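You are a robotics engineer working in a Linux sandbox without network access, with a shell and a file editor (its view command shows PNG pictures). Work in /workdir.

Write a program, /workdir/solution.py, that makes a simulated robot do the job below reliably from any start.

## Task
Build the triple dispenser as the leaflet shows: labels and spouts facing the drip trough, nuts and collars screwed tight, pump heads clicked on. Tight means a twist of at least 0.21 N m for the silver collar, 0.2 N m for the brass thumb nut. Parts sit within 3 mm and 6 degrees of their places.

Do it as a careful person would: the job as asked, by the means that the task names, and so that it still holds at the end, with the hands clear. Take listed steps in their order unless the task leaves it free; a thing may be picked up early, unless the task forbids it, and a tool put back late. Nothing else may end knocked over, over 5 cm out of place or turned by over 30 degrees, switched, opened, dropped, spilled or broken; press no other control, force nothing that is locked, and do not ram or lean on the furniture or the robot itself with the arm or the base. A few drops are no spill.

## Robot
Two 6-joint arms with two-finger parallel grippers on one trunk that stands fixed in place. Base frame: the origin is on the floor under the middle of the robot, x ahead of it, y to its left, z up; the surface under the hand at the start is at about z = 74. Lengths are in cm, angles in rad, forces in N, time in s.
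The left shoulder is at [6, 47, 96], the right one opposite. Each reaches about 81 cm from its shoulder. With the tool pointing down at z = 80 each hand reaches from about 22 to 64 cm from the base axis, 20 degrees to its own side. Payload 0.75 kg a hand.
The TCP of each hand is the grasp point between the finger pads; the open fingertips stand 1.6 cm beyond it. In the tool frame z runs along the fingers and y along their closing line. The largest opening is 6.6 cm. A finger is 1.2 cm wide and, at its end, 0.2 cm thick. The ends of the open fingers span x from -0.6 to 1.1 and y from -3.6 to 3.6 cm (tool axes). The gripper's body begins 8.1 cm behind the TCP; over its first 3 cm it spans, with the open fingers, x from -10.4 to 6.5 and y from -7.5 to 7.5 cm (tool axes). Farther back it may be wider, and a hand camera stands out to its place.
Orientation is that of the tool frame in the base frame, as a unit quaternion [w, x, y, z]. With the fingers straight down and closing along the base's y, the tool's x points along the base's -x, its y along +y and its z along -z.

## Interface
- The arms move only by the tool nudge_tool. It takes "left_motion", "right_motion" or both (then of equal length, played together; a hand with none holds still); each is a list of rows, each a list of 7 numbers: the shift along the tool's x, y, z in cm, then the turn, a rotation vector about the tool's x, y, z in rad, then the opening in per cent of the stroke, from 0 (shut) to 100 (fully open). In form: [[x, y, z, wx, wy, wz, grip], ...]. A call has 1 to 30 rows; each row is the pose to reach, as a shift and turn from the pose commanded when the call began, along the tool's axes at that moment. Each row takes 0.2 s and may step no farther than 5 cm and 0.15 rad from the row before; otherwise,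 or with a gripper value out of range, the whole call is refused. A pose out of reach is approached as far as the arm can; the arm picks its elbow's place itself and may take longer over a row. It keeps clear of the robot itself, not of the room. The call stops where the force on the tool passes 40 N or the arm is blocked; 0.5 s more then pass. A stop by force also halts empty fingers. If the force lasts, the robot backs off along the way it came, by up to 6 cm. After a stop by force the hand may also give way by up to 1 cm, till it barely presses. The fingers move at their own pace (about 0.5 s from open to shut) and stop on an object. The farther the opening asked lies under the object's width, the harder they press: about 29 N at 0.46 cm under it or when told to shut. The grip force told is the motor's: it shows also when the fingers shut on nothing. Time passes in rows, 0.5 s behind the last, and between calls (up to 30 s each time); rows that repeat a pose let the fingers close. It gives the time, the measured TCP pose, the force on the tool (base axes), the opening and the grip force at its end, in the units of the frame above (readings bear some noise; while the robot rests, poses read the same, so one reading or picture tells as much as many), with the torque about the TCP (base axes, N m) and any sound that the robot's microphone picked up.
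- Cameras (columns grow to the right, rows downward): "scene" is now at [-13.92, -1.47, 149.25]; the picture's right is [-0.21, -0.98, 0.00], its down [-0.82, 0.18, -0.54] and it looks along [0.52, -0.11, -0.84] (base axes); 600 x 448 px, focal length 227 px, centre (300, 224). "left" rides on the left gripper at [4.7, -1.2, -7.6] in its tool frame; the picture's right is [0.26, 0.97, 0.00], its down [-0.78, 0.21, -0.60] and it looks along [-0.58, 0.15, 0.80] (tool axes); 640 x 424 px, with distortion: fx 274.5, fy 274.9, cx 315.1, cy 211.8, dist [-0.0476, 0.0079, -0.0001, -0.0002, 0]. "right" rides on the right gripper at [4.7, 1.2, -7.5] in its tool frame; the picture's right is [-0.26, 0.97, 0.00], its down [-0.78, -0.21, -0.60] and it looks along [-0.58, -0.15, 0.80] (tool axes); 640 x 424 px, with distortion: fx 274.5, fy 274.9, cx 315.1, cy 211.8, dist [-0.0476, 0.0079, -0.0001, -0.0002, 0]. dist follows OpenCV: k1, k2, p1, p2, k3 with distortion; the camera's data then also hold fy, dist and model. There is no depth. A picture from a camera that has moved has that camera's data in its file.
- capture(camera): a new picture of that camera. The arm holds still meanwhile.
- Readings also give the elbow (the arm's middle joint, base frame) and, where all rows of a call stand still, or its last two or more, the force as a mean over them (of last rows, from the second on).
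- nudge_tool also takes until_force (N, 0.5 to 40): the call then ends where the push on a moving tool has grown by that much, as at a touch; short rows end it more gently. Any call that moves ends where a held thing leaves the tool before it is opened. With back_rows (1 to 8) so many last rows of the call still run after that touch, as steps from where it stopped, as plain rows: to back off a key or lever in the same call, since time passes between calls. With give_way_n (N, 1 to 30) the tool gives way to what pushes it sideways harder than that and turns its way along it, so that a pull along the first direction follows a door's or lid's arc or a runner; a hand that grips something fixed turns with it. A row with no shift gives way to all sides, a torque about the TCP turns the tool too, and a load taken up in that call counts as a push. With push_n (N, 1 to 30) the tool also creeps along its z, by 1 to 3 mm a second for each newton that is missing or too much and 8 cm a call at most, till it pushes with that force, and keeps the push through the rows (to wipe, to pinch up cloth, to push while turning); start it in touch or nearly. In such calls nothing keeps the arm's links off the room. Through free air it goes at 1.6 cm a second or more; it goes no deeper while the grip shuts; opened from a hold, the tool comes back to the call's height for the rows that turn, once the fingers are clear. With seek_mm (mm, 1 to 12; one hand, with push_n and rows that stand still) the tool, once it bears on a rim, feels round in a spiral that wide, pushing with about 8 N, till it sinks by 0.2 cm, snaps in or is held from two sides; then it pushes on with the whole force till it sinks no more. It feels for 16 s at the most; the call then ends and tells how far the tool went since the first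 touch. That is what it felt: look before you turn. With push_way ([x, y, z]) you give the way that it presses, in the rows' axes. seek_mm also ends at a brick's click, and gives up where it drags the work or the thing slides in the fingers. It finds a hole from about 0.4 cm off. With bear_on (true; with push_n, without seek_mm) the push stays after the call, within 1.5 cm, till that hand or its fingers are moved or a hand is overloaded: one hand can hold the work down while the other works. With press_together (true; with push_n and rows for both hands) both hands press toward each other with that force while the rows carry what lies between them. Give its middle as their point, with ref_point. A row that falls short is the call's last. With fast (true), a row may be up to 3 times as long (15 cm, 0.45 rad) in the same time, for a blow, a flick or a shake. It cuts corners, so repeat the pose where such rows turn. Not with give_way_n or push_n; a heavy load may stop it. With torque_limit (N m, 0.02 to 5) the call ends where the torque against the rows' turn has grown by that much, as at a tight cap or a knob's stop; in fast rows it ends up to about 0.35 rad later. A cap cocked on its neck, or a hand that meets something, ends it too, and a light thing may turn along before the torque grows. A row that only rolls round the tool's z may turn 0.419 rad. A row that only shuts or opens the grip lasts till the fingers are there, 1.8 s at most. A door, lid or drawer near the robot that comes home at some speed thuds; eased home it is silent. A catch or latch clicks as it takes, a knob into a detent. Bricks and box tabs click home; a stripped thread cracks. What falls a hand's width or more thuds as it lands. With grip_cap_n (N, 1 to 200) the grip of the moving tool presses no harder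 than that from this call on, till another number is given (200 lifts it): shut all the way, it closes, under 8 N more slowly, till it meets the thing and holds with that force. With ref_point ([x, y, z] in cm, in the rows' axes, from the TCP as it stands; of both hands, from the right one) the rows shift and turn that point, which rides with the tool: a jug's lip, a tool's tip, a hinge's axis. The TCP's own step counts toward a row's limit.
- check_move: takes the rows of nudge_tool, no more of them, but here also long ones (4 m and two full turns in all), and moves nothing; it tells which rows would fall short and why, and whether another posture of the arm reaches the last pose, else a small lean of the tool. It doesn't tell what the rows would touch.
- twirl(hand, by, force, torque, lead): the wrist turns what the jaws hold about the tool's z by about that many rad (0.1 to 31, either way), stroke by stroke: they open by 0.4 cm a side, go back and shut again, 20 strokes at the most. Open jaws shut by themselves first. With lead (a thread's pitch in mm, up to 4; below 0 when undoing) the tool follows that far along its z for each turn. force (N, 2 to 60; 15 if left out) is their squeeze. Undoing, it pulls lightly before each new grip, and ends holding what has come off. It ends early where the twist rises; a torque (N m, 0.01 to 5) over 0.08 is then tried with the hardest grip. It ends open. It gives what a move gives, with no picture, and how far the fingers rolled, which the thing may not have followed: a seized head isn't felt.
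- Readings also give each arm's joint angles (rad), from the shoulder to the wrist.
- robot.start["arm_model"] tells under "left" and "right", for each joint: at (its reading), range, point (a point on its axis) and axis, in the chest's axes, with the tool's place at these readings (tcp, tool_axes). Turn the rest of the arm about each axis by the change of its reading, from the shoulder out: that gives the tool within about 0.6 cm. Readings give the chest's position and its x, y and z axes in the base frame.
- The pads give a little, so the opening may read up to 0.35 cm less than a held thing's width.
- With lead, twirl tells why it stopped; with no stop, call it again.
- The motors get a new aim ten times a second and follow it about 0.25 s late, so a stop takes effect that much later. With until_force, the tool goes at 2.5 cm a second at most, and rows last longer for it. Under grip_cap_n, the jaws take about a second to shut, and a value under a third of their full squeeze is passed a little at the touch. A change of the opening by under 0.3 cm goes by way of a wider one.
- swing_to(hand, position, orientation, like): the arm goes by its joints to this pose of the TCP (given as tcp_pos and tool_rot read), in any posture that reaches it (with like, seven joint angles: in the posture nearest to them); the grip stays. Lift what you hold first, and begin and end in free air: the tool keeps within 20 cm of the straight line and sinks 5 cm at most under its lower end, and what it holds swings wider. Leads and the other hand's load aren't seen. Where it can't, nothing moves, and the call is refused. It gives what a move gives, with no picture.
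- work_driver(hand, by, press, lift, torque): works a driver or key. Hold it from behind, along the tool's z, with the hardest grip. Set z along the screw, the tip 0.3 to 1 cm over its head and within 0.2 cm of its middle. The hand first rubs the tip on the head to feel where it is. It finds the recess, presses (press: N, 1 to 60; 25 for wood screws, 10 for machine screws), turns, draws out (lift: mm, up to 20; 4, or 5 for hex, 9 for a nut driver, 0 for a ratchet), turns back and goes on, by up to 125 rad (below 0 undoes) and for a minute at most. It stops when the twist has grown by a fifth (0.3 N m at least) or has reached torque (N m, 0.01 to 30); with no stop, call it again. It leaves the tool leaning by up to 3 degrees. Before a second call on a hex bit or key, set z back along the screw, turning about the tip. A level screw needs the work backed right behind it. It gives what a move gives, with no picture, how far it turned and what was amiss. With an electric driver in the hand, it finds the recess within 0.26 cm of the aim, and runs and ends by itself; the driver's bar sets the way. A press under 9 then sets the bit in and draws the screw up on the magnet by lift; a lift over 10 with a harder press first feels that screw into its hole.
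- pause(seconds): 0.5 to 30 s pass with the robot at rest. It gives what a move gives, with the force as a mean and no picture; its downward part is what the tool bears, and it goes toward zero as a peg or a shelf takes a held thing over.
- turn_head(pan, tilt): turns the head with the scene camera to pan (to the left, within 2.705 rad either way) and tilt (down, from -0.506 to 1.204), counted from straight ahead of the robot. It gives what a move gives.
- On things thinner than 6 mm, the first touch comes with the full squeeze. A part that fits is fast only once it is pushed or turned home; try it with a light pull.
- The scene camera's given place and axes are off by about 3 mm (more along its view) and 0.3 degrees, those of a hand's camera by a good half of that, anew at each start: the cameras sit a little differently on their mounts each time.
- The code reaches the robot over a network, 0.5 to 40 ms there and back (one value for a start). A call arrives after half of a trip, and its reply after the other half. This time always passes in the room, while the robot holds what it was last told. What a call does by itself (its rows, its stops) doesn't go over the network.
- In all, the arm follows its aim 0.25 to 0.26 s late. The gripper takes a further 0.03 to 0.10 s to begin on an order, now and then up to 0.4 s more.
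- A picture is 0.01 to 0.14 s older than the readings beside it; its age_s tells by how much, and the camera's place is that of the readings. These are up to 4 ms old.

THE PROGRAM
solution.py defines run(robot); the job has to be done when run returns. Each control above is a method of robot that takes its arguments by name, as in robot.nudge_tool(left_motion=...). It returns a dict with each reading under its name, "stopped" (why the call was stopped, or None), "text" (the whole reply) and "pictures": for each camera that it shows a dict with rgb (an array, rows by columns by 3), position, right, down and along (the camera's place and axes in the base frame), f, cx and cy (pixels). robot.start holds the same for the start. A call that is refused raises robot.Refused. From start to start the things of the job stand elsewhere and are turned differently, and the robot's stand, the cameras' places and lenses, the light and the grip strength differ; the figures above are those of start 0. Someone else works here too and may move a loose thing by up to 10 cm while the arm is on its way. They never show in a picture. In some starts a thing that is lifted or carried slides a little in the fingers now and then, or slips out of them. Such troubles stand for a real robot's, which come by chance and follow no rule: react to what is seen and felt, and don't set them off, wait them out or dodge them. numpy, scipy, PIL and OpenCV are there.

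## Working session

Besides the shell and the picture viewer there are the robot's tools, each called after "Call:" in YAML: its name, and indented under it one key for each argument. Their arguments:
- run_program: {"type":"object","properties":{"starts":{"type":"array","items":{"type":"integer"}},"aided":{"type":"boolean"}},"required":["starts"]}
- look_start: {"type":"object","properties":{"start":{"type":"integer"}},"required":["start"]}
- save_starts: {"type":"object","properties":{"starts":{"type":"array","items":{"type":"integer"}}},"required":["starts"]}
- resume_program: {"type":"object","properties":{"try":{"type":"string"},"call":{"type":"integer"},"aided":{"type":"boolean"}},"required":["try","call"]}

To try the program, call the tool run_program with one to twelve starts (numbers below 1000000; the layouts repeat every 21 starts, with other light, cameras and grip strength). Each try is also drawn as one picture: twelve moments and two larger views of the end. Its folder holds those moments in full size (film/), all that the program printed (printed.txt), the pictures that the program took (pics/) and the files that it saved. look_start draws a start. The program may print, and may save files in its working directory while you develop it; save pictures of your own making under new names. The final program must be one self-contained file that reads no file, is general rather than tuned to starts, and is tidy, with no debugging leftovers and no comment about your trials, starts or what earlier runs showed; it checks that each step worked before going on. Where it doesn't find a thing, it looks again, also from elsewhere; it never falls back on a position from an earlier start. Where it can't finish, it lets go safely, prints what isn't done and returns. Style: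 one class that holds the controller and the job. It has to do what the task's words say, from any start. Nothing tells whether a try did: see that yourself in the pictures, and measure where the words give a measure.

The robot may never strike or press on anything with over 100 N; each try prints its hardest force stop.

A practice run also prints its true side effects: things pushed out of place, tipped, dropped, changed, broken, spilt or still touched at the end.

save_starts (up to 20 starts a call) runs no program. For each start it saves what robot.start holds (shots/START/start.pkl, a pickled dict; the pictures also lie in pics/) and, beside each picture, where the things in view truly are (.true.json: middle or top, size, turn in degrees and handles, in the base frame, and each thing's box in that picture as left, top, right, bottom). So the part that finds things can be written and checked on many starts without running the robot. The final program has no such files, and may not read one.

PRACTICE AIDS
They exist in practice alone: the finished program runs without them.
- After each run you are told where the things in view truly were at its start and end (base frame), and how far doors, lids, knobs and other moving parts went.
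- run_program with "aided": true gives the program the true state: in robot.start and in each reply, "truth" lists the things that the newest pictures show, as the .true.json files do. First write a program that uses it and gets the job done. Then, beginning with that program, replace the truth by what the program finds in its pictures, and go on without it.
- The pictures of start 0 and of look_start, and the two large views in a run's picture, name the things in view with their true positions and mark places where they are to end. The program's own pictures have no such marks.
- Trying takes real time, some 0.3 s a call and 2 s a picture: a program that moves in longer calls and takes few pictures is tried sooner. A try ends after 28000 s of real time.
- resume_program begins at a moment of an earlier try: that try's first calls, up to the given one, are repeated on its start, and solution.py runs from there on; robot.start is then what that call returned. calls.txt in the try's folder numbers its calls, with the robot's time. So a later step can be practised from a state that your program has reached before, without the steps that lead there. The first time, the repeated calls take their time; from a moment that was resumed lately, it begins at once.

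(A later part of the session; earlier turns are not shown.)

View /workdir/v/a.png

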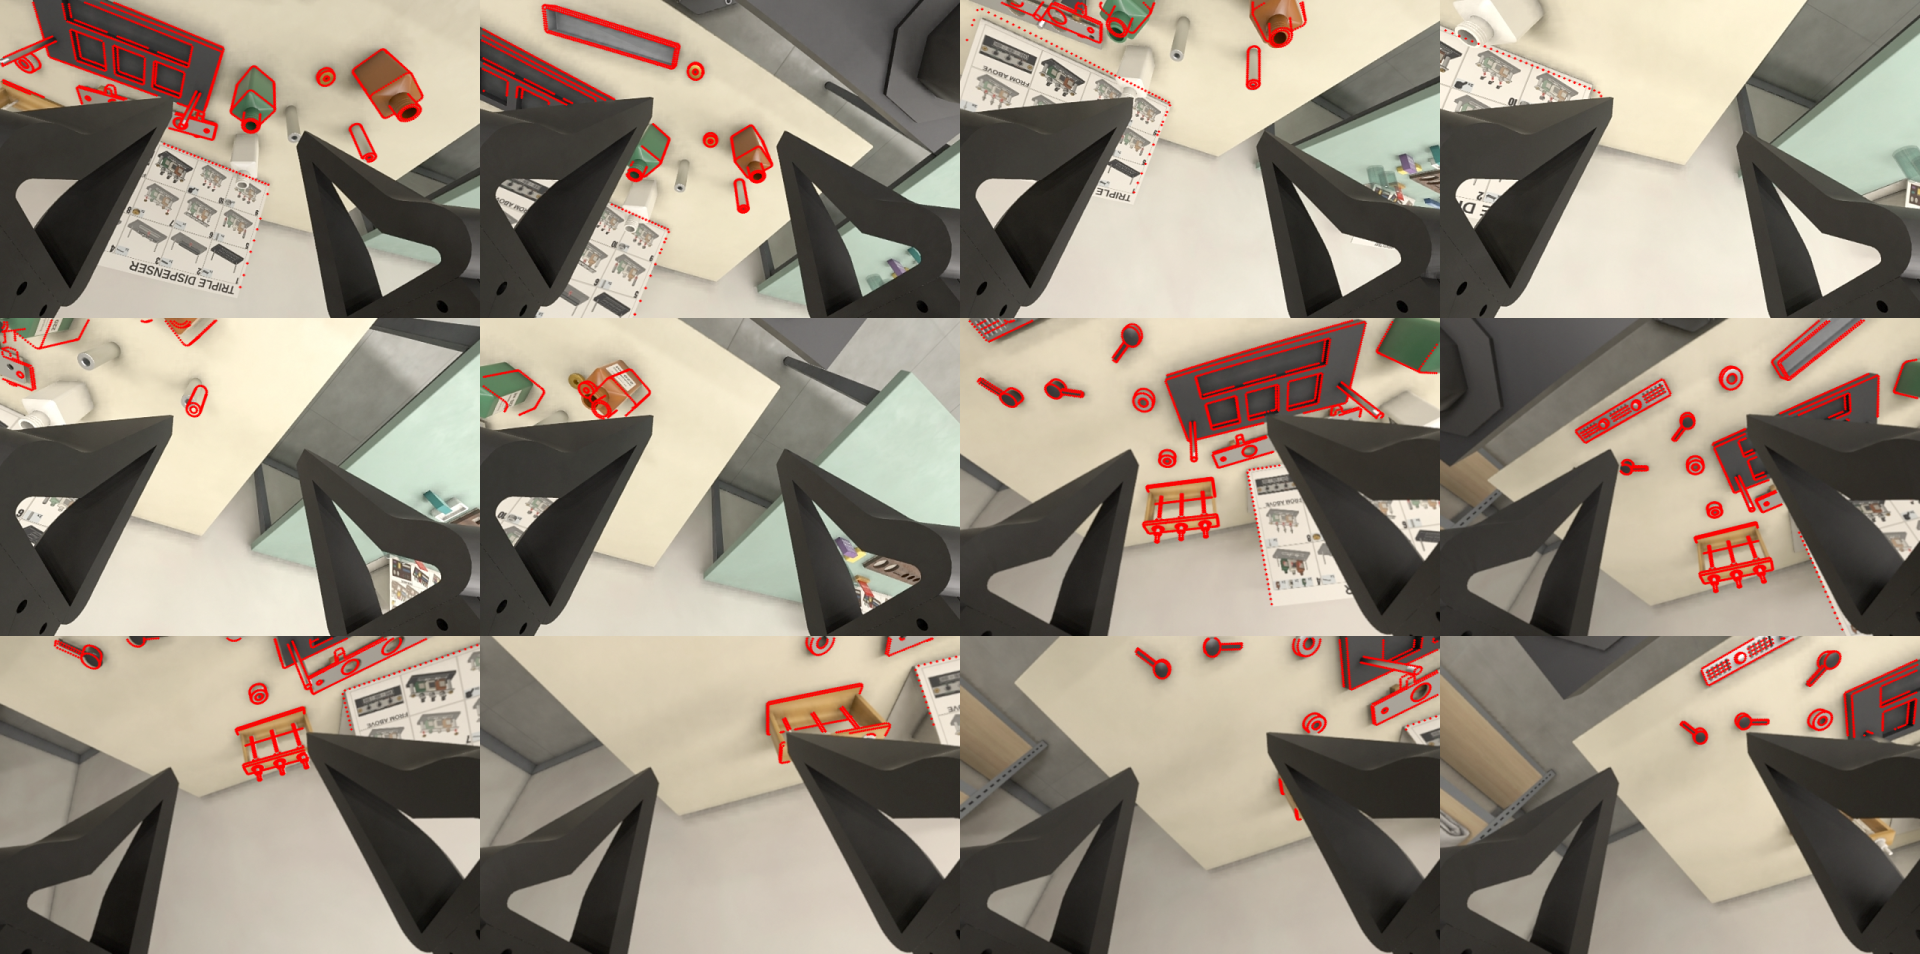

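```bash
cd /workdir && wc -l src/*.py && cat src/a_geom.py src/b_shape.py src/c_parts.py
```

```text
   71 src/a_geom.py
  135 src/b_shape.py
  141 src/c_parts.py
  196 src/d_view.py
   63 src/e_kin.py
  311 src/f_world.py
  113 src/g_find.py
  157 src/h_plan.py
  176 src/i_ctrl.py
   85 src/j_see.py
    3 src/z_run.py
 1451 total
from functools import cached_property

import cv2
import numpy as np
from scipy import ndimage
from scipy.linalg import block_diag
from scipy.spatial.transform import Rotation

TABLE = 74.0
UP = np.array([0.0, 0.0, 1.0])
DOWN = np.diag([-1.0, 1.0, -1.0])


# ------------------------------------------------------------------ poses

def turn(vec):
    """Rotation matrix of a rotation vector."""
    return cv2.Rodrigues(np.asarray(vec, float))[0]


def turn_of(rot):
    """Rotation vector of a rotation matrix."""
    return Rotation.from_matrix(rot).as_rotvec()


def pose(pos=(0, 0, 0), rot=None):
    out = np.eye(4)
    out[:3, 3] = pos
    if rot is not None:
        out[:3, :3] = rot
    return out


def standing(x, y, yaw=0.0, z=TABLE):
    return pose((x, y, z), turn((0, 0, yaw)))


def inv(T):
    return pose(-T[:3, :3].T @ T[:3, 3], T[:3, :3].T)


def apply(T, pts):
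    return np.asarray(pts, float) @ T[:3, :3].T + T[:3, 3]


def shifted(T, by):
    return pose(T[:3, 3] + by, T[:3, :3])


def stepped(T, step, pivot=None):
    """T shifted by step[:3] and turned by step[3:] about a pivot, both in the outer frame."""
    pivot = T[:3, 3] if pivot is None else pivot
    rot = turn(step[3:])
    return pose(rot @ (T[:3, 3] - pivot) + pivot + step[:3], rot @ T[:3, :3])


def gap(A, B):
    """The step that takes pose A to pose B."""
    return np.r_[B[:3, 3] - A[:3, 3], turn_of(B[:3, :3] @ A[:3, :3].T)]


def yaw_of(T):
    return np.arctan2(T[1, 0], T[0, 0])


def wrap(angle, period=2 * np.pi):
    return (angle + period / 2) % period - period / 2


def norm(vec):
    return float(np.linalg.norm(vec))


# ------------------------------------------------------------------ shapes

class Shape:
    """A part as upright prisms with rounded corners, and the edges that a camera sees of it."""

    def __init__(self):
        self.solids = np.zeros((0, 7))
        self.points = np.zeros((0, 3))
        self.tangents = np.zeros((0, 3))
        self.weights = np.zeros(0)
        self.walls = []

    def line(self, start, end, weight=1.0, pitch=0.3):
        start, end = np.asarray(start, float), np.asarray(end, float)
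        count = max(2, int(norm(end - start) / pitch))
        along = (np.arange(count) + 0.5) / count
        self._add(start + along[:, None] * (end - start),
                  np.tile((end - start) / norm(end - start), (count, 1)), weight)
        return self

    def rim(self, x, y, a, b, r, z, weight=1.0):
        """A level outline with half sizes a, b and corner radius r."""
        for k in range(4):
            c, s = np.cos(k * np.pi / 2), np.sin(k * np.pi / 2)
            out, side = (a, b) if k % 2 == 0 else (b, a)
            if side - r > 0.2:
                mid, half = np.array([x + c * out, y + s * out, z]), np.array([-s, c, 0]) * (side - max(r, 0.1))
                self.line(mid - half, mid + half, weight)
            if r > 0.25:
                count = int(np.clip(r * 7, 3, 12))
                angle = (k + (np.arange(count) + 0.5) / count) * np.pi / 2
                cs, sn = np.cos(angle), np.sin(angle)
                self._add(np.c_[x + np.sign(cs) * (a - r) + r * cs, y + np.sign(sn) * (b - r) + r * sn, z + 0 * cs],
                          np.c_[-sn, cs, 0 * cs], weight)
        return self

    def ring(self, x, y, r, z, weight=1.0):
        return self.rim(x, y, r, r, r, z, weight)

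    def solid(self, x, y, a, b, r, z0, z1, top=1.0, foot=1.0, wall=1.0):
        """A prism that hides what lies behind it; top, foot and wall weigh its edges."""
        self.solids = np.vstack([self.solids, [x, y, a, b, r, z0, z1]])
        for z, weight in ((z1, top), (z0, foot)):
            if weight:
                self.rim(x, y, a, b, r, z, weight)
        if wall:
            self.walls.append((x, y, a, b, r, z0, z1, wall))
        return self

    def round(self, x, y, r, z0, z1, **weights):
        return self.solid(x, y, r, r, r, z0, z1, **weights)

    def filler(self, x0, x1, y0, y1, z0, z1):
        return self.solid((x0 + x1) / 2, (y0 + y1) / 2, (x1 - x0) / 2, (y1 - y0) / 2, 0, z0, z1, 0, 0, 0)

    def _add(self, points, tangents, weight):
        self.points = np.vstack([self.points, points])
        self.tangents = np.vstack([self.tangents, tangents])
        self.weights = np.r_[self.weights, np.full(len(points), weight)]

    def edges(self, eye):
        """Points, tangents and weights of the fixed edges and of the outlines seen from eye."""
        points, weights = [self.points], [self.weights]
        for x, y, a, b, r, z0, z1, weight in self.walls:
            corners = np.array([[1, 1], [1, -1], [-1, -1], [-1, 1]]) * (a - r, b - r) + (x, y) - eye[:2]
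            dist = np.hypot(*corners.T)
            if (dist < r * 1.02 + 1e-6).any() or (abs(eye[0] - x) < a and abs(eye[1] - y) < b):
                continue
            middle = np.arctan2(y - eye[1], x - eye[0])
            bearing = wrap(np.arctan2(corners[:, 1], corners[:, 0]) - middle)
            count = max(2, int((z1 - z0) / 0.3))
            heights = z0 + (z1 - z0) * (np.arange(count) + 0.5) / count
            for side in (-1, 1):
                graze = bearing + side * np.arcsin(r / dist)
                k = np.argmax(side * graze)
                spot = eye[:2] + np.sqrt(dist[k] ** 2 - r * r) * np.array(
                    [np.cos(middle + graze[k]), np.sin(middle + graze[k])])
                points.append(np.c_[np.tile(spot, (count, 1)), heights])
                weights.append(np.full(count, weight))
        points = np.vstack(points)
        tangents = np.vstack([self.tangents, np.tile(UP, (len(points) - len(self.points), 1))])
        return points, tangents, np.concatenate(weights)

    @cached_property
    def corners(self):
        """For each solid, points whose hull is about that solid."""
        x, y, a, b, r, z0, z1 = self.solids.T[:, :, None]
        angle = (np.arange(24) + 0.5) * np.pi / 6
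        cs, sn = np.cos(angle), np.sin(angle)
        return np.stack([x + np.sign(cs) * (a - r) + r * cs, y + np.sign(sn) * (b - r) + r * sn,
                         np.where(np.arange(24) < 12, z0, z1)], -1)

    @cached_property
    def skin(self):
        """Points all over the solids' sides."""
        points = []
        for x, y, a, b, r, z0, z1 in self.solids:
            for z in np.linspace(z0, z1, 2 + int((z1 - z0) / 2.5)):
                ring = Shape().rim(x, y, max(a, 0.26), max(b, 0.26), max(r, 0.26), z).points
                points.append(ring[::3])
        return np.vstack(points)

    @cached_property
    def box(self):
        corners = self.corners.reshape(-1, 3)
        return corners.min(0) - 0.1, corners.max(0) + 0.1

    def hides(self, eye, points, slack=0.03):
        """Which of the points lie behind this shape for an eye, all in the shape's frame."""
        x, y, a, b, r, z0, z1 = self.solids.T
        way = (points - eye)[:, None, :]
        way = np.where(np.abs(way) < 1e-9, 1e-9, way)
        is_round = r >= np.maximum(a, b) - 1e-6
        cut = np.where(is_round, 0, 0.3 * r) + slack
        low = (np.c_[x - a + cut, y - b + cut, z0 + slack] - eye) / way
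        high = (np.c_[x + a - cut, y + b - cut, z1 - slack] - eye) / way
        enter, leave = np.minimum(low, high).max(2), np.maximum(low, high).min(2)
        off = np.c_[x, y] - eye[:2]
        qa, qb = (way[..., :2] ** 2).sum(2), (way[..., :2] * off).sum(2)
        disc = qb * qb - qa * ((off ** 2).sum(1) - (r - slack) ** 2)
        root = np.sqrt(np.maximum(disc, 0))
        enter = np.where(is_round, np.maximum(enter, (qb - root) / qa), enter)
        leave = np.where(is_round, np.minimum(leave, (qb + root) / qa), leave)
        return ((enter < leave) & (enter < 1) & (leave > 0)).any(1)

    def distance(self, points):
        """Distance of points in the shape's frame to its solids, below 0 inside."""
        x, y, a, b, r, z0, z1 = self.solids.T
        dx = np.abs(points[:, None, 0] - x) - (a - r)
        dy = np.abs(points[:, None, 1] - y) - (b - r)
        flat = np.hypot(np.maximum(dx, 0), np.maximum(dy, 0)) + np.minimum(np.maximum(dx, dy), 0) - r
        tall = np.abs(points[:, None, 2] - (z0 + z1) / 2) - (z1 - z0) / 2
        return (np.hypot(np.maximum(flat, 0), np.maximum(tall, 0)) + np.minimum(np.maximum(flat, tall), 0)).min(1)


# ------------------------------------------------------------------ the parts

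# The rack's frame has x along the row of bottles and the trough on its -y side.
PLATE, POCKET, ROW, GUTTER, PITCH, ROD, ROD_TOP = 2.1, 0.75, 2.24, -3.46, 7.0, 12.8, 12.5
BOTTLE, SLEEVE, BAR, NUT, COLLAR, FLANGE, PUMP = 12.6, 8.6, 0.5, 1.2, 1.8, 9.55, 12.9
OPEN, TIP = 6.62, 1.58


def rack_shape():
    shape = Shape().filler(-14.8, 14.8, -6.25, 6.25, 0, POCKET)
    for y0, y1 in ((-6.25, GUTTER - 1.92), (GUTTER + 1.92, ROW - 2.71), (ROW + 2.71, 6.25)):
        shape.filler(-14.8, 14.8, y0, y1, 0, PLATE)
    for side in (-1, 1):
        shape.filler(*sorted((side * 2.71, side * 4.29)), -1.6, 6.25, 0, PLATE)
        shape.filler(*sorted((side * 9.71, side * 14.8)), -1.6, 6.25, 0, PLATE)
        shape.filler(*sorted((side * 10.12, side * 14.8)), -6.25, 0, 0, PLATE)
        shape.round(side * ROD, ROW, 0.39, PLATE, ROD_TOP, top=0.3, foot=0)
    shape.rim(0, 0, 14.8, 6.25, 0, PLATE).rim(0, 0, 14.8, 6.25, 0, 0.22, 0.5)
    for x, y, a, b in [(0, GUTTER, 10.12, 1.92)] + [(k * PITCH, ROW, 2.71, 2.71) for k in (-1, 0, 1)]:
        shape.rim(x, y, a, b, 0, PLATE, 0.7).rim(x, y, a, b, 0, POCKET, 0.15)
    return shape


def trough_shape():
    shape = Shape().filler(-9.8, 9.8, -1.7, 1.7, 0, 0.28)
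    for side in (-1, 1):
        shape.filler(-9.7, 9.7, *sorted((side * 1.52, side * 1.8)), 0.1, 2.55)
        shape.filler(*sorted((side * 9.72, side * 10)), -1.5, 1.5, 0.1, 2.55)
    shape.walls.append((0, 0, 10, 1.8, 0.4, 0, 2.6, 0.5))
    return shape.rim(0, 0, 10, 1.8, 0.4, 2.55).rim(0, 0, 10, 1.8, 0.4, 0.1, 0.5).rim(0, 0, 9.72, 1.52, 0.1, 2.55)


def grid_shape():
    shape = Shape().solid(0, 0, 9.5, 1.4, 0, 1.85, 2.05, foot=0, wall=0)
    for side in (-1, 1):
        shape.round(side * 3.5, 0, 0.66, 2.05, 3.4, foot=0.3).filler(*sorted((side * 9.3, side * 9.5)), -1.4, 1.4, 0, 1.9)
    for x in (k * PITCH + slot * 0.8 for k in (-1, 0, 1) for slot in range(-2, 3)):
        for side in (-1, 1):
            shape.line((x + side * 0.24, -0.8, 2.05), (x + side * 0.24, 0.8, 2.05), 0.3, 0.5)
    return shape


def bottle_shape():
    shape = Shape().solid(0, 0, 2.6, 2.6, 0.6, 0.1, 8.7, top=0.3, foot=0.5).solid(0, 0, 1.9, 1.9, 0.6, 8.7, 9.4, 0, 0, 0)
    return shape.round(0, 0, 1.22, 9.4, BOTTLE, foot=0, wall=0.5).ring(0, 0, 0.93, BOTTLE, 2)


def bar_shape():
    shape = Shape().solid(0, 0, 14.6, 2.15, 0, 0, BAR, foot=0.5, wall=0)
    for x, r in ((-ROD, 0.45), (-PITCH, 1.44), (0, 1.44), (PITCH, 1.44), (ROD, 0.45)):
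        shape.ring(x, 0, r, BAR)
    return shape


def ring_shape(outer, hole, height, side=1.0):
    return Shape().round(0, 0, outer, 0, height, foot=0.3, wall=side).ring(0, 0, hole, height)


def pump_shape():
    shape = Shape().round(0, 0, 0.2, 0, 7, top=0, foot=0.5).round(0, 0, 0.6, 7, FLANGE, top=0, foot=0, wall=0.5)
    shape.round(0, 0, 1.24, FLANGE, 9.73, foot=0.5, wall=0)
    return shape.round(0, 0, 0.68, 9.73, 11.1, foot=0.3).round(0, 0, 0.32, 11.1, PUMP, foot=0.3)


def head_shape():
    return Shape().round(0, 0, 1.2, 0, 2, foot=0.2, wall=0.5).solid(0, -2.7, 0.35, 1.7, 0, 1.3, 1.85, foot=0.5)


def stand_shape():
    shape = Shape().solid(0, 0, 8.5, 2, 0, 9.85, 10.6, foot=0.5).solid(0, 0, 8.5, 3.5, 0, 0, 0.7, foot=0.5)
    return shape.filler(-8.5, -7.8, -2, 2, 0, 10).filler(7.8, 8.5, -2, 2, 0, 10)


def rest_shape():
    shape = Shape().filler(-9.5, 9.5, -0.8, 0.8, 0, 0.6)
    return shape.solid(-9.5, 0, 0.6, 3, 0, 0, 1.4).solid(9.5, 0, 0.6, 3, 0, 0, 1.4)


def leaflet_shape():
    shape = Shape().filler(-21.2, 21.2, 0, 6, 0, 1).line((-21.2, -0.1, 0.3), (21.2, -0.1, 0.3), pitch=1)
    for side in (-21.3, 21.3):
        shape.line((side, 0, 0.3), (side, 15.4, 26.3), pitch=1)
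    for step in range(10):
        shape.filler(-21.2, 21.2, 1.54 * step, 1.54 * step + 2, 2.63 * step, 2.63 * step + 2.63)
    return shape


class Grip:
    """Where the pads hold a part: a spot, the lowest level of the fingertips, the width, the closing lines."""

    def __init__(self, spot, floor, width, ways=range(0, 360, 15), spare=2.4, leans=(0,), cost=0.0):
        self.spot, self.floor, self.width, self.ways = np.array(spot, float), floor, width, np.radians(ways)
        self.opening, self.leans, self.cost = min(width + spare, OPEN), np.radians(leans), cost

    def tool(self, way, pitch, lean=0.0):
        """The tool's pose in the part's frame."""
        rot = turn((0, 0, way - np.pi / 2)) @ turn((lean, 0, 0)) @ turn((0, pitch, 0)) @ DOWN
        depth = (self.spot[2] - self.floor - 0.5 * abs(rot[2, 0])) / max(-rot[2, 2], 0.05)
        return pose(self.spot - rot @ (0.2, 0, TIP - np.clip(depth, 0.1, 1.3)), rot)


class Kind:
    """A kind of thing: its shape and paint, the levels and turns at which it is sought, and its grips.

    alike tells how many turns about the upright look the same, 0 for a round thing.
    """

    def __init__(self, name, shape, paint, levels, alike, grips=(), turns=None):
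        self.name, self.shape, self.paint, self.levels, self.alike, self.grips = name, shape, paint, levels, alike, grips
        self.turns = turns or (0, 2 * np.pi / alike if alike else 0)


def bottle_kind(name, paint):
    return Kind(name, bottle_shape(), paint, [4, 8, 11.5], 1, [Grip((0, 0, 11.6), 10.5, 2.44)], (0, np.pi / 2))


ALONG, ACROSS = (0, 180), (90, 270)
KINDS = {kind.name: kind for kind in (
    Kind("rack", rack_shape(), "black", [0.6], 1, [
        Grip((x, y, 1.7), 1.0, 1.58, ALONG) for x in (-3.5, 3.5) for y in (1.5, 3.2)], (0, np.pi)),
    Kind("leaflet", leaflet_shape(), "white", [0.5], 1, turns=(-2.0, -1.1)),
    Kind("stand", stand_shape(), "wood", [0.5, 10.3], 2),
    Kind("rest", rest_shape(), "wood", [1.0], 2),
    bottle_kind("shampoo", "brown"), bottle_kind("conditioner", "white"), bottle_kind("body wash", "green"),
    Kind("bar", bar_shape(), "steel", [1.8], 2, [Grip((0, 0, 0.25), -0.5, 4.3, ACROSS, 1.6)] + [
        Grip((x, 0, 0.3), -0.4, 4.2, ALONG, 1.5, (0, -5, 5), 1.0) for x in (-3.5, 3.5)]),
    Kind("trough", trough_shape(), "steel", [0.2], 2, [
        Grip((x, 0, 2.2), 1.5, 3.6, ACROSS, cost=abs(x) / 15) for x in (0, -3, 3)]),
    Kind("grid", grid_shape(), "steel", [2.0], 2, [Grip((x, 0, 2.9), 2.15, 1.32, spare=1.4) for x in (-3.5, 3.5)]),
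    Kind("sleeve", ring_shape(1.07, 0.52, SLEEVE, 0.5), "steel", [8.4], 0, [Grip((0, 0, 7.5), 6.3, 2.14)]),
    Kind("nut", ring_shape(1.3, 0.41, NUT), "brass", [0.8], 0, [Grip((0, 0, 0.75), 0.1, 2.6)]),
    Kind("collar", ring_shape(1.66, 0.74, COLLAR), "steel", [1.2], 0, [Grip((0, 0, 1.1), 0.2, 3.32)]),
    Kind("head", head_shape(), "black", [1.6], 1, [
        Grip((0, 0, 1.3), 0.3, 2.4, [way + off for way in ALONG for off in (0, -15, 15, -30, 30)])]),
    Kind("pump", pump_shape(), "white", [9.6], 0, [Grip((0, 0, 10.6), 9.8, 1.36)]),
)}
BOTTLES = ("shampoo", "conditioner", "body wash")
STOCK = {"stand": 1, "shampoo": 1, "body wash": 1, "conditioner": 1, "trough": 1, "grid": 1, "bar": 1,
         "sleeve": 2, "nut": 2, "collar": 3, "head": 3}
```

```bash
cd /workdir && cat src/d_view.py src/e_kin.py src/g_find.py
```

```text
# ------------------------------------------------------------------ pictures

FAINT = 0.012
BINS = 12


def ramp(value, low, high):
    return np.clip((value - low) / (high - low), 0, 1)


def painted(paint, tint):
    """How well tints (log red/green, log green/blue, log green, each less the table's) fit a paint."""
    red, yellow, light = tint[..., 0], tint[..., 1], tint[..., 2]
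    hue = red / np.maximum(yellow, 0.05)
    grey = ramp(yellow, -0.015, -0.045) * ramp(np.abs(red), 0.18, 0.12)
    return {
        "black": lambda: ramp(light, -0.55, -0.9) * ramp(np.abs(red), 0.2, 0.12) * ramp(yellow, 0.25, 0.15),
        "steel": lambda: grey * ramp(light, -1.15, -0.85),
        "white": lambda: grey * ramp(light, -0.9, -0.5),
        "brass": lambda: ramp(yellow, 0.15, 0.35) * ramp(hue, 0.5, 0.38) * ramp(red, 0.0, 0.04),
        "wood": lambda: ramp(yellow, 0.1, 0.25) * ramp(hue, 0.25, 0.36) * ramp(hue, 0.8, 0.62),
        "brown": lambda: ramp(red, 0.12, 0.25) * ramp(hue, 0.5, 0.65),
        "green": lambda: ramp(red, -0.1, -0.2) * ramp(yellow, -0.03, 0.03),
        "table": lambda: ramp(np.abs(yellow), 0.05, 0.025) * ramp(np.abs(red), 0.05, 0.025) * ramp(light, -0.9, -0.6),
    }[paint]()


class View:
    """A picture with its lens, its pose, its colour gradients and the readings it was taken at."""

    def __init__(self, picture, camera="scene", reading=None):
        self.camera, self.reading = camera, reading
        self.rgb = picture["rgb"]
        self.size = self.rgb.shape[1::-1]
        self.focal = np.array([picture["f"], picture.get("fy", picture["f"])])
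        self.centre = np.array([picture["cx"], picture["cy"]])
        self.dist = np.array(picture.get("dist", np.zeros(5)), float)
        u, _, vt = np.linalg.svd(np.c_[picture["right"], picture["down"], picture["along"]])
        self.T = self.given = pose(picture["position"], u @ vt)
        self.smooth = cv2.GaussianBlur(self.rgb.astype(np.float32), (0, 0), 0.7)
        self.gx = cv2.Sobel(self.smooth, cv2.CV_32F, 1, 0, ksize=3, scale=1 / 8)
        self.gy = cv2.Sobel(self.smooth, cv2.CV_32F, 0, 1, ksize=3, scale=1 / 8)
        self.level = cv2.GaussianBlur(mean_of(self.smooth), (0, 0), 1.5) + 25
        self.free = np.zeros(self.rgb.shape[:2], np.uint8)
        self.free[3:-3, 3:-3] = 1

    @cached_property
    def tint(self):
        """Each pixel's colour against that of the table."""
        log = np.log(self.smooth + 4)
        tint = np.dstack([log[..., 0] - log[..., 1], log[..., 1] - log[..., 2], log[..., 1]])
        coarse = np.argwhere(self.free[::8, ::8])[:, ::-1] * 8
        spot = self.on_level(coarse, TABLE)
        on_table = (spot[:, 0] > 24) & (spot[:, 0] < 70) & (np.abs(spot[:, 1]) < 56) & (self.rays(coarse)[:, 2] < 0)
        samples = self.sample(tint, coarse[on_table] if on_table.sum() > 30 else coarse)
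        cream = samples[(np.abs(samples[:, 0] - 0.04) < 0.1) & (samples[:, 1] > 0.03) & (samples[:, 1] < 0.26)]
        cream = cream if len(cream) > 10 else samples
        return tint - np.median(cream[cream[:, 2] >= np.median(cream[:, 2]) - 0.1], 0)

    @cached_property
    def ridges(self):
        """Edge contrast from 0 to 255 at each pixel, for each direction of the edge's normal."""
        xx, xy, yy = (mean_of(a * b) / self.level ** 2 for a, b in
                      ((self.gx, self.gx), (self.gx, self.gy), (self.gy, self.gy)))
        across = [cv2.sqrt(np.abs(xx * float(np.cos(a) ** 2) + xy * float(np.sin(2 * a)) + yy * float(np.sin(a) ** 2)))
                  for a in np.arange(BINS) * np.pi / BINS]
        strength = [np.maximum(across[k] - 1.2 * across[k - BINS // 2], 0) for k in range(BINS)]
        return np.array([(255 * s / (s + 2 * FAINT)).astype(np.uint8) * self.free for s in strength])

    def pixels(self, local):
        """Pixels of points given in the camera's frame."""
        flat = local[:, :2] / np.maximum(local[:, 2:], 0.3)
        r2 = np.minimum(flat[:, :1] ** 2 + flat[:, 1:] ** 2, 4.0)
        return self.centre + self.focal * flat * (1 + self.dist[0] * r2 + self.dist[1] * r2 * r2)

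    def project(self, points):
        return self.pixels(apply(inv(self.T), np.atleast_2d(points)))

    def rays(self, pixels):
        """Directions through pixels, in the base frame."""
        bent = (np.atleast_2d(pixels) - self.centre) / self.focal
        flat = bent
        for _ in range(5):
            r2 = (flat ** 2).sum(1, keepdims=True)
            flat = bent / (1 + self.dist[0] * r2 + self.dist[1] * r2 * r2)
        return np.c_[flat, np.ones(len(flat))] @ self.T[:3, :3].T

    def on_level(self, pixels, z):
        rays = self.rays(pixels)
        return self.T[:3, 3] + rays * ((z - self.T[2, 3]) / rays[:, 2:])

    def shows(self, pixels):
        col, row = np.round(pixels).astype(int).T
        inside = (col >= 0) & (col < self.size[0]) & (row >= 0) & (row < self.size[1])
        return inside & (self.free[np.clip(row, 0, self.size[1] - 1), np.clip(col, 0, self.size[0] - 1)] > 0)

    def cover(self, image, points, value, rim=0):
        """Paints the hull of the points into an image of the picture's size."""
        local = apply(inv(self.T), points)
        if (local[:, 2] > 0.3).sum() > 2:
            hull = cv2.convexHull(np.clip(self.pixels(local), -3000, 3000).round().astype(np.int32))
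            cv2.fillConvexPoly(image, hull, value)
            if rim:
                cv2.polylines(image, [hull], True, value, 2 * rim)

    @staticmethod
    def sample(image, pixels):
        grid = np.ascontiguousarray(pixels, np.float32).reshape(len(pixels), -1, 2)
        out = cv2.remap(image, grid, None, cv2.INTER_LINEAR, borderMode=cv2.BORDER_CONSTANT)
        return out.reshape(pixels.shape[:-1] + image.shape[2:])

    def nearest_edges(self, pixels, normals, reach):
        """For each pixel the offset of the likeliest edge along its normal, and how clear it is (0 to 1)."""
        offsets = np.arange(-np.ceil(reach) - 1, np.ceil(reach) + 1.1, 0.5 if reach < 4 else 1.0)
        line = pixels[:, None] + offsets[:, None] * normals[:, None]
        side = np.c_[-normals[:, 1], normals[:, 0]][:, None] * 1.2
        gx, gy = (sum(self.sample(image, line + k * side) for k in (-1, 0, 1)) / 3 for image in (self.gx, self.gy))
        nx, ny = normals.T.astype(np.float32)[:, :, None, None]
        across, along = np.sqrt(mean_of((gx * nx + gy * ny) ** 2)), np.sqrt(mean_of((gy * nx - gx * ny) ** 2))
        left, mid, right = across[:, :-2], across[:, 1:-1], across[:, 2:]
        peak = (mid >= left) & (mid > right) & (self.sample(self.free, line[:, 1:-1]) > 0)
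        strength = np.maximum(mid - 1.2 * along[:, 1:-1], 0) / (self.sample(self.level, line[:, 1:-1]) + 1)
        clear = strength ** 2 / (strength ** 2 + FAINT ** 2)
        merit = peak * clear * strength ** 0.25 * np.exp(-0.5 * (offsets[1:-1] / (0.6 * reach)) ** 2)
        best = merit.argmax(1)
        rows = np.arange(len(pixels))
        a, b, c = left[rows, best], mid[rows, best], right[rows, best]
        fine = 0.5 * (a - c) / np.minimum(a - 2 * b + c, -1e-6) * (offsets[1] - offsets[0])
        return offsets[1:-1][best] + np.clip(fine, -1, 1), (peak * clear)[rows, best]


def mean_of(colours):
    return (colours[..., 0] + colours[..., 1] + colours[..., 2]) / 3


def outline(view, shape, T, blockers=()):
    """The edge points of a shape at pose T that the view shows: points, pixels, normals, weights."""
    eye = view.T[:3, 3]
    local_eye = apply(inv(T), eye)
    local, tangents, weights = shape.edges(local_eye)
    points = apply(T, local)
    seen = apply(inv(view.T), points)
    pixels = view.pixels(seen)
    ahead = view.pixels(seen + 0.02 * tangents @ (view.T[:3, :3].T @ T[:3, :3]).T) - pixels
    length = np.hypot(*ahead.T)
    keep = np.flatnonzero((seen[:, 2] > 1) & view.shows(pixels) & (length > 1e-4))
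    if len(shape.solids) and len(keep):
        keep = keep[~shape.hides(local_eye, local[keep])]
    for other, at in blockers:
        if len(keep):
            back = inv(at)
            keep = keep[~other.hides(apply(back, eye), apply(back, points[keep]), -0.05)]
    normals = np.c_[-ahead[keep, 1], ahead[keep, 0]] / length[keep, None]
    slant = np.minimum(1, length[keep] * seen[keep, 2] / (0.02 * view.focal[0]) * 1.5)
    return points[keep], pixels[keep], normals, weights[keep] * slant


def pull(view, points, normals, pivot):
    """How far edge points move along their normals for a step of their body about a pivot."""
    seen = apply(inv(view.T), points)
    scale = normals * view.focal / seen[:, 2:]
    force = np.c_[scale, -(scale * seen[:, :2]).sum(1) / seen[:, 2]] @ view.T[:3, :3].T
    return np.c_[force, np.cross(points - pivot, force)]


def match(view, shape, T, steps, pivot, blockers=()):
    """Tries every sum of one multiple of each (step, count) on a shape.

    Gives the edge contrast at the best pose, that pose, and the weight of the edges in view.
    """
    points, pixels, normals, weights = outline(view, shape, T, blockers)
    total = weights.sum()
    if total < 4:
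        return 0.0, T, total
    some = np.searchsorted(np.cumsum(weights), (np.arange(96) + 0.5) / 96 * total)
    points, pixels, normals = points[some], pixels[some], normals[some]
    tries = np.stack(np.meshgrid(*(np.arange(-n, n + 1) for _, n in steps)), -1).reshape(-1, len(steps))
    moves = np.array([view.project(points + s[:3] + np.cross(s[3:], points - pivot)) - pixels for s, _ in steps])
    col, row = (np.clip(tries @ moves[..., k] + pixels[:, k] + 0.5, 0, view.size[k] - 1).astype(np.int32) for k in (0, 1))
    bins = np.round(np.arctan2(normals[:, 1], normals[:, 0]) / np.pi * BINS).astype(int) % BINS
    score = view.ridges[bins, row, col].sum(1) / 255 / np.maximum(view.free[row, col].sum(1), 0.75 * len(some))
    best = (score * (1 - 0.04 * ((tries / [max(n, 1) for _, n in steps]) ** 2).sum(1))).argmax()
    return float(score[best]), stepped(T, tries[best] @ np.array([s for s, _ in steps]), pivot), total


def slide(view, kind, T, span, twist, blockers=()):
    """The match of a thing that may have moved by span and turned by twist on its level."""
    cell = max(1.3 * norm(T[:3, 3] - view.T[:3, 3]) / view.focal[0], span / 22)
    size = np.abs(kind.shape.corners[..., :2]).max() if kind.alike or T[2, 2] < 0.9 else 0
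    turns = min(int(np.ceil(twist * size / cell)), 5)
    axes = np.eye(6)
    steps = [(axes[0] * cell, int(np.ceil(span / cell))), (axes[1] * cell, int(np.ceil(span / cell))),
             (axes[5] * twist / max(turns, 1), turns)]
    return match(view, kind.shape, T, steps, T[:3, 3], blockers)


# ------------------------------------------------------------------ arm geometry

UPPER, FORE, HAND, CRANK = 30.59, 30.0, 19.97, 0.196
SHOULDER = {"left": np.array([6.0, 47.0, 96.0]), "right": np.array([6.0, -47.0, 96.0])}


def joints_of(hand, readings):
    """The six joint angles, with the left arm's counted like the right arm's."""
    q = np.delete(np.asarray(readings, float), 2)
    return q * (-1, 1, 1, -1, 1, -1) if hand == "left" else q


def tool_at(hand, q):
    base, fore = turn((0, 0, q[0])), turn((0, q[1] + q[2], 0))
    rot = base @ fore @ turn((0, 0, q[3])) @ turn((0, q[4], 0)) @ turn((0, 0, q[5]))
    wrist = base @ (UPPER * turn((0, q[1] + CRANK, 0))[:, 2] + FORE * fore[:, 2])
    return pose(SHOULDER[hand] + wrist + HAND * rot[:, 2], rot)


def joints_for(hand, T):
    """Joint angles that put the tool at T, elbow up; None where it is out of reach."""
    wrist = T[:3, 3] - HAND * T[:3, 2] - SHOULDER[hand]
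    span = norm(wrist)
    if not 12 < span < UPPER + FORE:
        return None
    bend = np.arccos((span ** 2 - UPPER ** 2 - FORE ** 2) / (2 * UPPER * FORE))
    upper = np.arccos(wrist[2] / span) - np.arctan2(FORE * np.sin(bend), UPPER + FORE * np.cos(bend))
    base = np.arctan2(wrist[1], wrist[0])
    rest = (turn((0, 0, base)) @ turn((0, upper + bend, 0))).T @ T[:3, :3]
    return np.array([base, upper - CRANK, bend + CRANK, np.arctan2(rest[1, 2], rest[0, 2]),
                     np.arccos(np.clip(rest[2, 2], -1, 1)), np.arctan2(rest[2, 1], -rest[2, 0])])


LOWEST = np.array([-2.95, -1.7, 0.3, -2.0, 0.2, -2.95])
HIGHEST = np.array([2.95, 1.2, 3.0, 2.0, 2.15, 2.95])


def posture(hand, T):
    """Joint angles for T that keep clear of the joints' ends and of a straight wrist, else None."""
    q = joints_for(hand, T)
    return q if q is not None and (q > LOWEST).all() and (q < HIGHEST).all() else None


def jacobian(hand, q, point=None):
    """The step of the tool, about a point on it, for each joint's turn."""
    base = turn((0, 0, q[0]))
    fore = base @ turn((0, q[1] + q[2], 0))
    tool = tool_at(hand, q)
    elbow = SHOULDER[hand] + UPPER * (base @ turn((0, q[1] + CRANK, 0)))[:, 2]
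    wrist = elbow + FORE * fore[:, 2]
    axes = np.array([UP, base[:, 1], base[:, 1], fore[:, 2], fore @ turn((0, 0, q[3]))[:, 1], tool[:3, 2]])
    pivots = np.array([SHOULDER[hand], SHOULDER[hand], elbow, wrist, wrist, wrist])
    return np.vstack([np.cross(axes, (tool[:3, 3] if point is None else point) - pivots).T, axes.T])


def lag_of(q):
    """How far each command has to lead its joint: the steady part, and the part due to friction."""
    upper, fore, tool = np.sin([q[1] + CRANK, q[1] + q[2], q[1] + q[2] + q[4]])
    steady = np.array([0, 33 - 17 * upper - 45 * fore - 3 * tool, 21 - 28 * fore, 0, -2, 0])
    friction = np.array([3.5, max(6, 8 * upper + 11 * fore + 2 * tool - 2), 10, 5, 5, 6])
    return steady / 1000, friction / 1000


# ------------------------------------------------------------------ finding things

CELL, SURE = 0.35, 0.08
WHOLE_TABLE = (16, 84, -66, 66)


def table_outline(view):
    """The corners of the table top, from a view of all of it."""
    image = (painted("table", view.tint) > 0.5).astype(np.uint8) * view.free
    count, labels = cv2.connectedComponents(cv2.morphologyEx(image, cv2.MORPH_OPEN, np.ones((3, 3))))
    top = labels == 1 + np.bincount(labels.ravel(), minlength=count + 1)[1:].argmax()
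    spots = view.on_level(np.argwhere(top)[::3, ::-1], TABLE)[:, :2]
    return cv2.boxPoints(cv2.minAreaRect(spots.astype(np.float32)))


def stencil(kind, rest, level):
    """The cut through a resting shape at a level, less a band around it, on the search grid."""
    half = int((np.linalg.norm(apply(rest, kind.shape.corners)[..., :2], axis=-1).max() + 1.5) / CELL)
    x, y = np.meshgrid(*[np.arange(-half, half + 1) * CELL] * 2, indexing="ij")
    inside = kind.shape.distance(apply(inv(rest), np.c_[x.ravel(), y.ravel(), np.full(x.size, level)])).reshape(x.shape) < 0.03
    away = ndimage.distance_transform_edt(~inside) * CELL
    band = (away > 0.4) & (away < 1.3)
    return (inside / max(inside.sum(), 1) - band / band.sum()).astype(np.float32)


class Search:
    """Looks for kinds of things in several views at once, leaving out what is known."""

    def __init__(self, world, views, area=WHOLE_TABLE, without=()):
        self.world, self.views = world, views
        self.x, self.y = np.meshgrid(np.arange(area[0], area[1], CELL), np.arange(area[2], area[3], CELL), indexing="ij")
        self.roofs = [np.zeros(view.free.shape, np.float32) for view in views]
        self.known = []
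        self.inside = world.from_edge(np.stack([self.x, self.y], -1))
        for part in world.parts:
            if part not in without:
                self.leave_out(part.shape, world.place(part))

    def leave_out(self, shape, T):
        self.known.append((shape, T))
        for view, roof in zip(self.views, self.roofs):
            own = np.zeros_like(roof)
            for corners in sorted(apply(T, shape.corners), key=lambda c: c[:, 2].max()):
                view.cover(own, corners, float(corners[:, 2].max()), 1)
            np.maximum(roof, own, out=roof)

    def paint_map(self, paint, level):
        """How much of a paint the views show at each cell of a level over the table."""
        size = self.x.shape[::-1]
        few = [cv2.resize(axis, (size[0] // 8 + 2, size[1] // 8 + 2), interpolation=cv2.INTER_LINEAR) for axis in (self.x, self.y)]
        cells = np.c_[few[0].ravel(), few[1].ravel(), np.full(few[0].size, TABLE + level)]
        total, weight = np.zeros(self.x.shape, np.float32), np.float32(0.05)
        for view, roof in zip(self.views, self.roofs):
            local = apply(inv(view.T), cells)
            sharp = np.minimum(view.focal[0] / np.maximum(local[:, 2], 1) / 8, 1.5) * (local[:, 2] > 2)
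            pixels, sharp = (cv2.resize(values.astype(np.float32).reshape(few[0].shape + (-1,)), size)
                             for values in (view.pixels(local), sharp))
            clear = sharp * view.sample(view.free, pixels) * (view.sample(roof, pixels) < TABLE + level - 0.6)
            total, weight = total + clear * painted(paint, view.sample(view.tint, pixels)), weight + clear
        return (total / weight * (self.inside > 0.5)).astype(np.float32)

    def candidates(self, kind, rest, levels, count):
        """The likeliest poses by colour alone, and the step between the turns that were tried."""
        maps = [self.paint_map(kind.paint, level) for level in levels]
        stencils = [stencil(kind, rest, level) for level in levels]
        first, last = kind.turns if rest[2, 2] > 0.9 else (0, 2 * np.pi)
        step = np.clip(3.5 / (len(stencils[0]) * CELL), 0.1, 0.26)
        best, yaws = np.full(self.x.shape, -1, np.float32), np.zeros(self.x.shape)
        for yaw in np.arange(first, last + 0.01, step):
            score = 0
            for image, cut in zip(maps, stencils):
                spin = cv2.getRotationMatrix2D((len(cut) // 2,) * 2, np.degrees(yaw), 1)
                score = score + cv2.filter2D(image, -1, cv2.warpAffine(cut, spin, cut.shape), borderType=cv2.BORDER_CONSTANT)
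            yaws[score > best] = yaw
            best = np.maximum(best, score)
        best = best / len(levels) * (self.inside > 1.2)
        peaks = np.argwhere((best == ndimage.maximum_filter(best, 9)) & (best > 0.08))
        peaks = sorted(map(tuple, peaks), key=lambda p: -best[p])[:count]
        return [(best[p], standing(self.x[p], self.y[p], yaws[p]) @ rest) for p in peaks], step

    def confirm(self, kind, T, twist):
        """The edge contrast that the best views show for a thing near T, and where they show it."""
        seen = [outline(view, kind.shape, T)[3].sum() * view.focal[0] / norm(T[:3, 3] - view.T[:3, 3]) for view in self.views]
        scores, steps, weights = [], [], []
        for k in np.argsort(seen)[::-1][:4]:
            view = self.views[k]
            if seen[k] > 0.2 * max(seen):
                score, at, weight = slide(view, kind, T, 1.0, twist, self.known)
                scores.append(score)
                steps.append(gap(T, at))
                weights.append(weight * view.focal[0] / norm(T[:3, 3] - view.T[:3, 3]) + 1e-6)
        if not scores:
            return 0.0, T
        return np.average(scores, weights=weights), stepped(T, np.average(steps, 0, weights * (np.array(scores) + 0.01) ** 4))

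    def find(self, kind, count=1, rest=None, levels=None):
        """Up to count (score, pose) of a kind, best first."""
        rest = np.eye(4) if rest is None else rest
        candidates, step = self.candidates(kind, rest, levels or kind.levels, count + 3)
        scored = []
        for colour, T in candidates:
            if colour < 0.35 * candidates[min(count, len(candidates)) - 1][0]:
                continue
            ways = [T, T @ pose(rot=turn((0, 0, np.pi)))] if kind.name == "rack" else [T]
            edge, T = max((self.confirm(kind, way, step) for way in ways), key=lambda c: c[0])
            scored.append((np.sqrt(colour) * edge ** 2, T, colour, edge))
        chosen = []
        for entry in sorted(scored, key=lambda c: -c[0]):
            if all(norm(gap(entry[1], other[1])[:3]) > 2.0 for other in chosen):
                chosen.append(entry)
        return chosen
```

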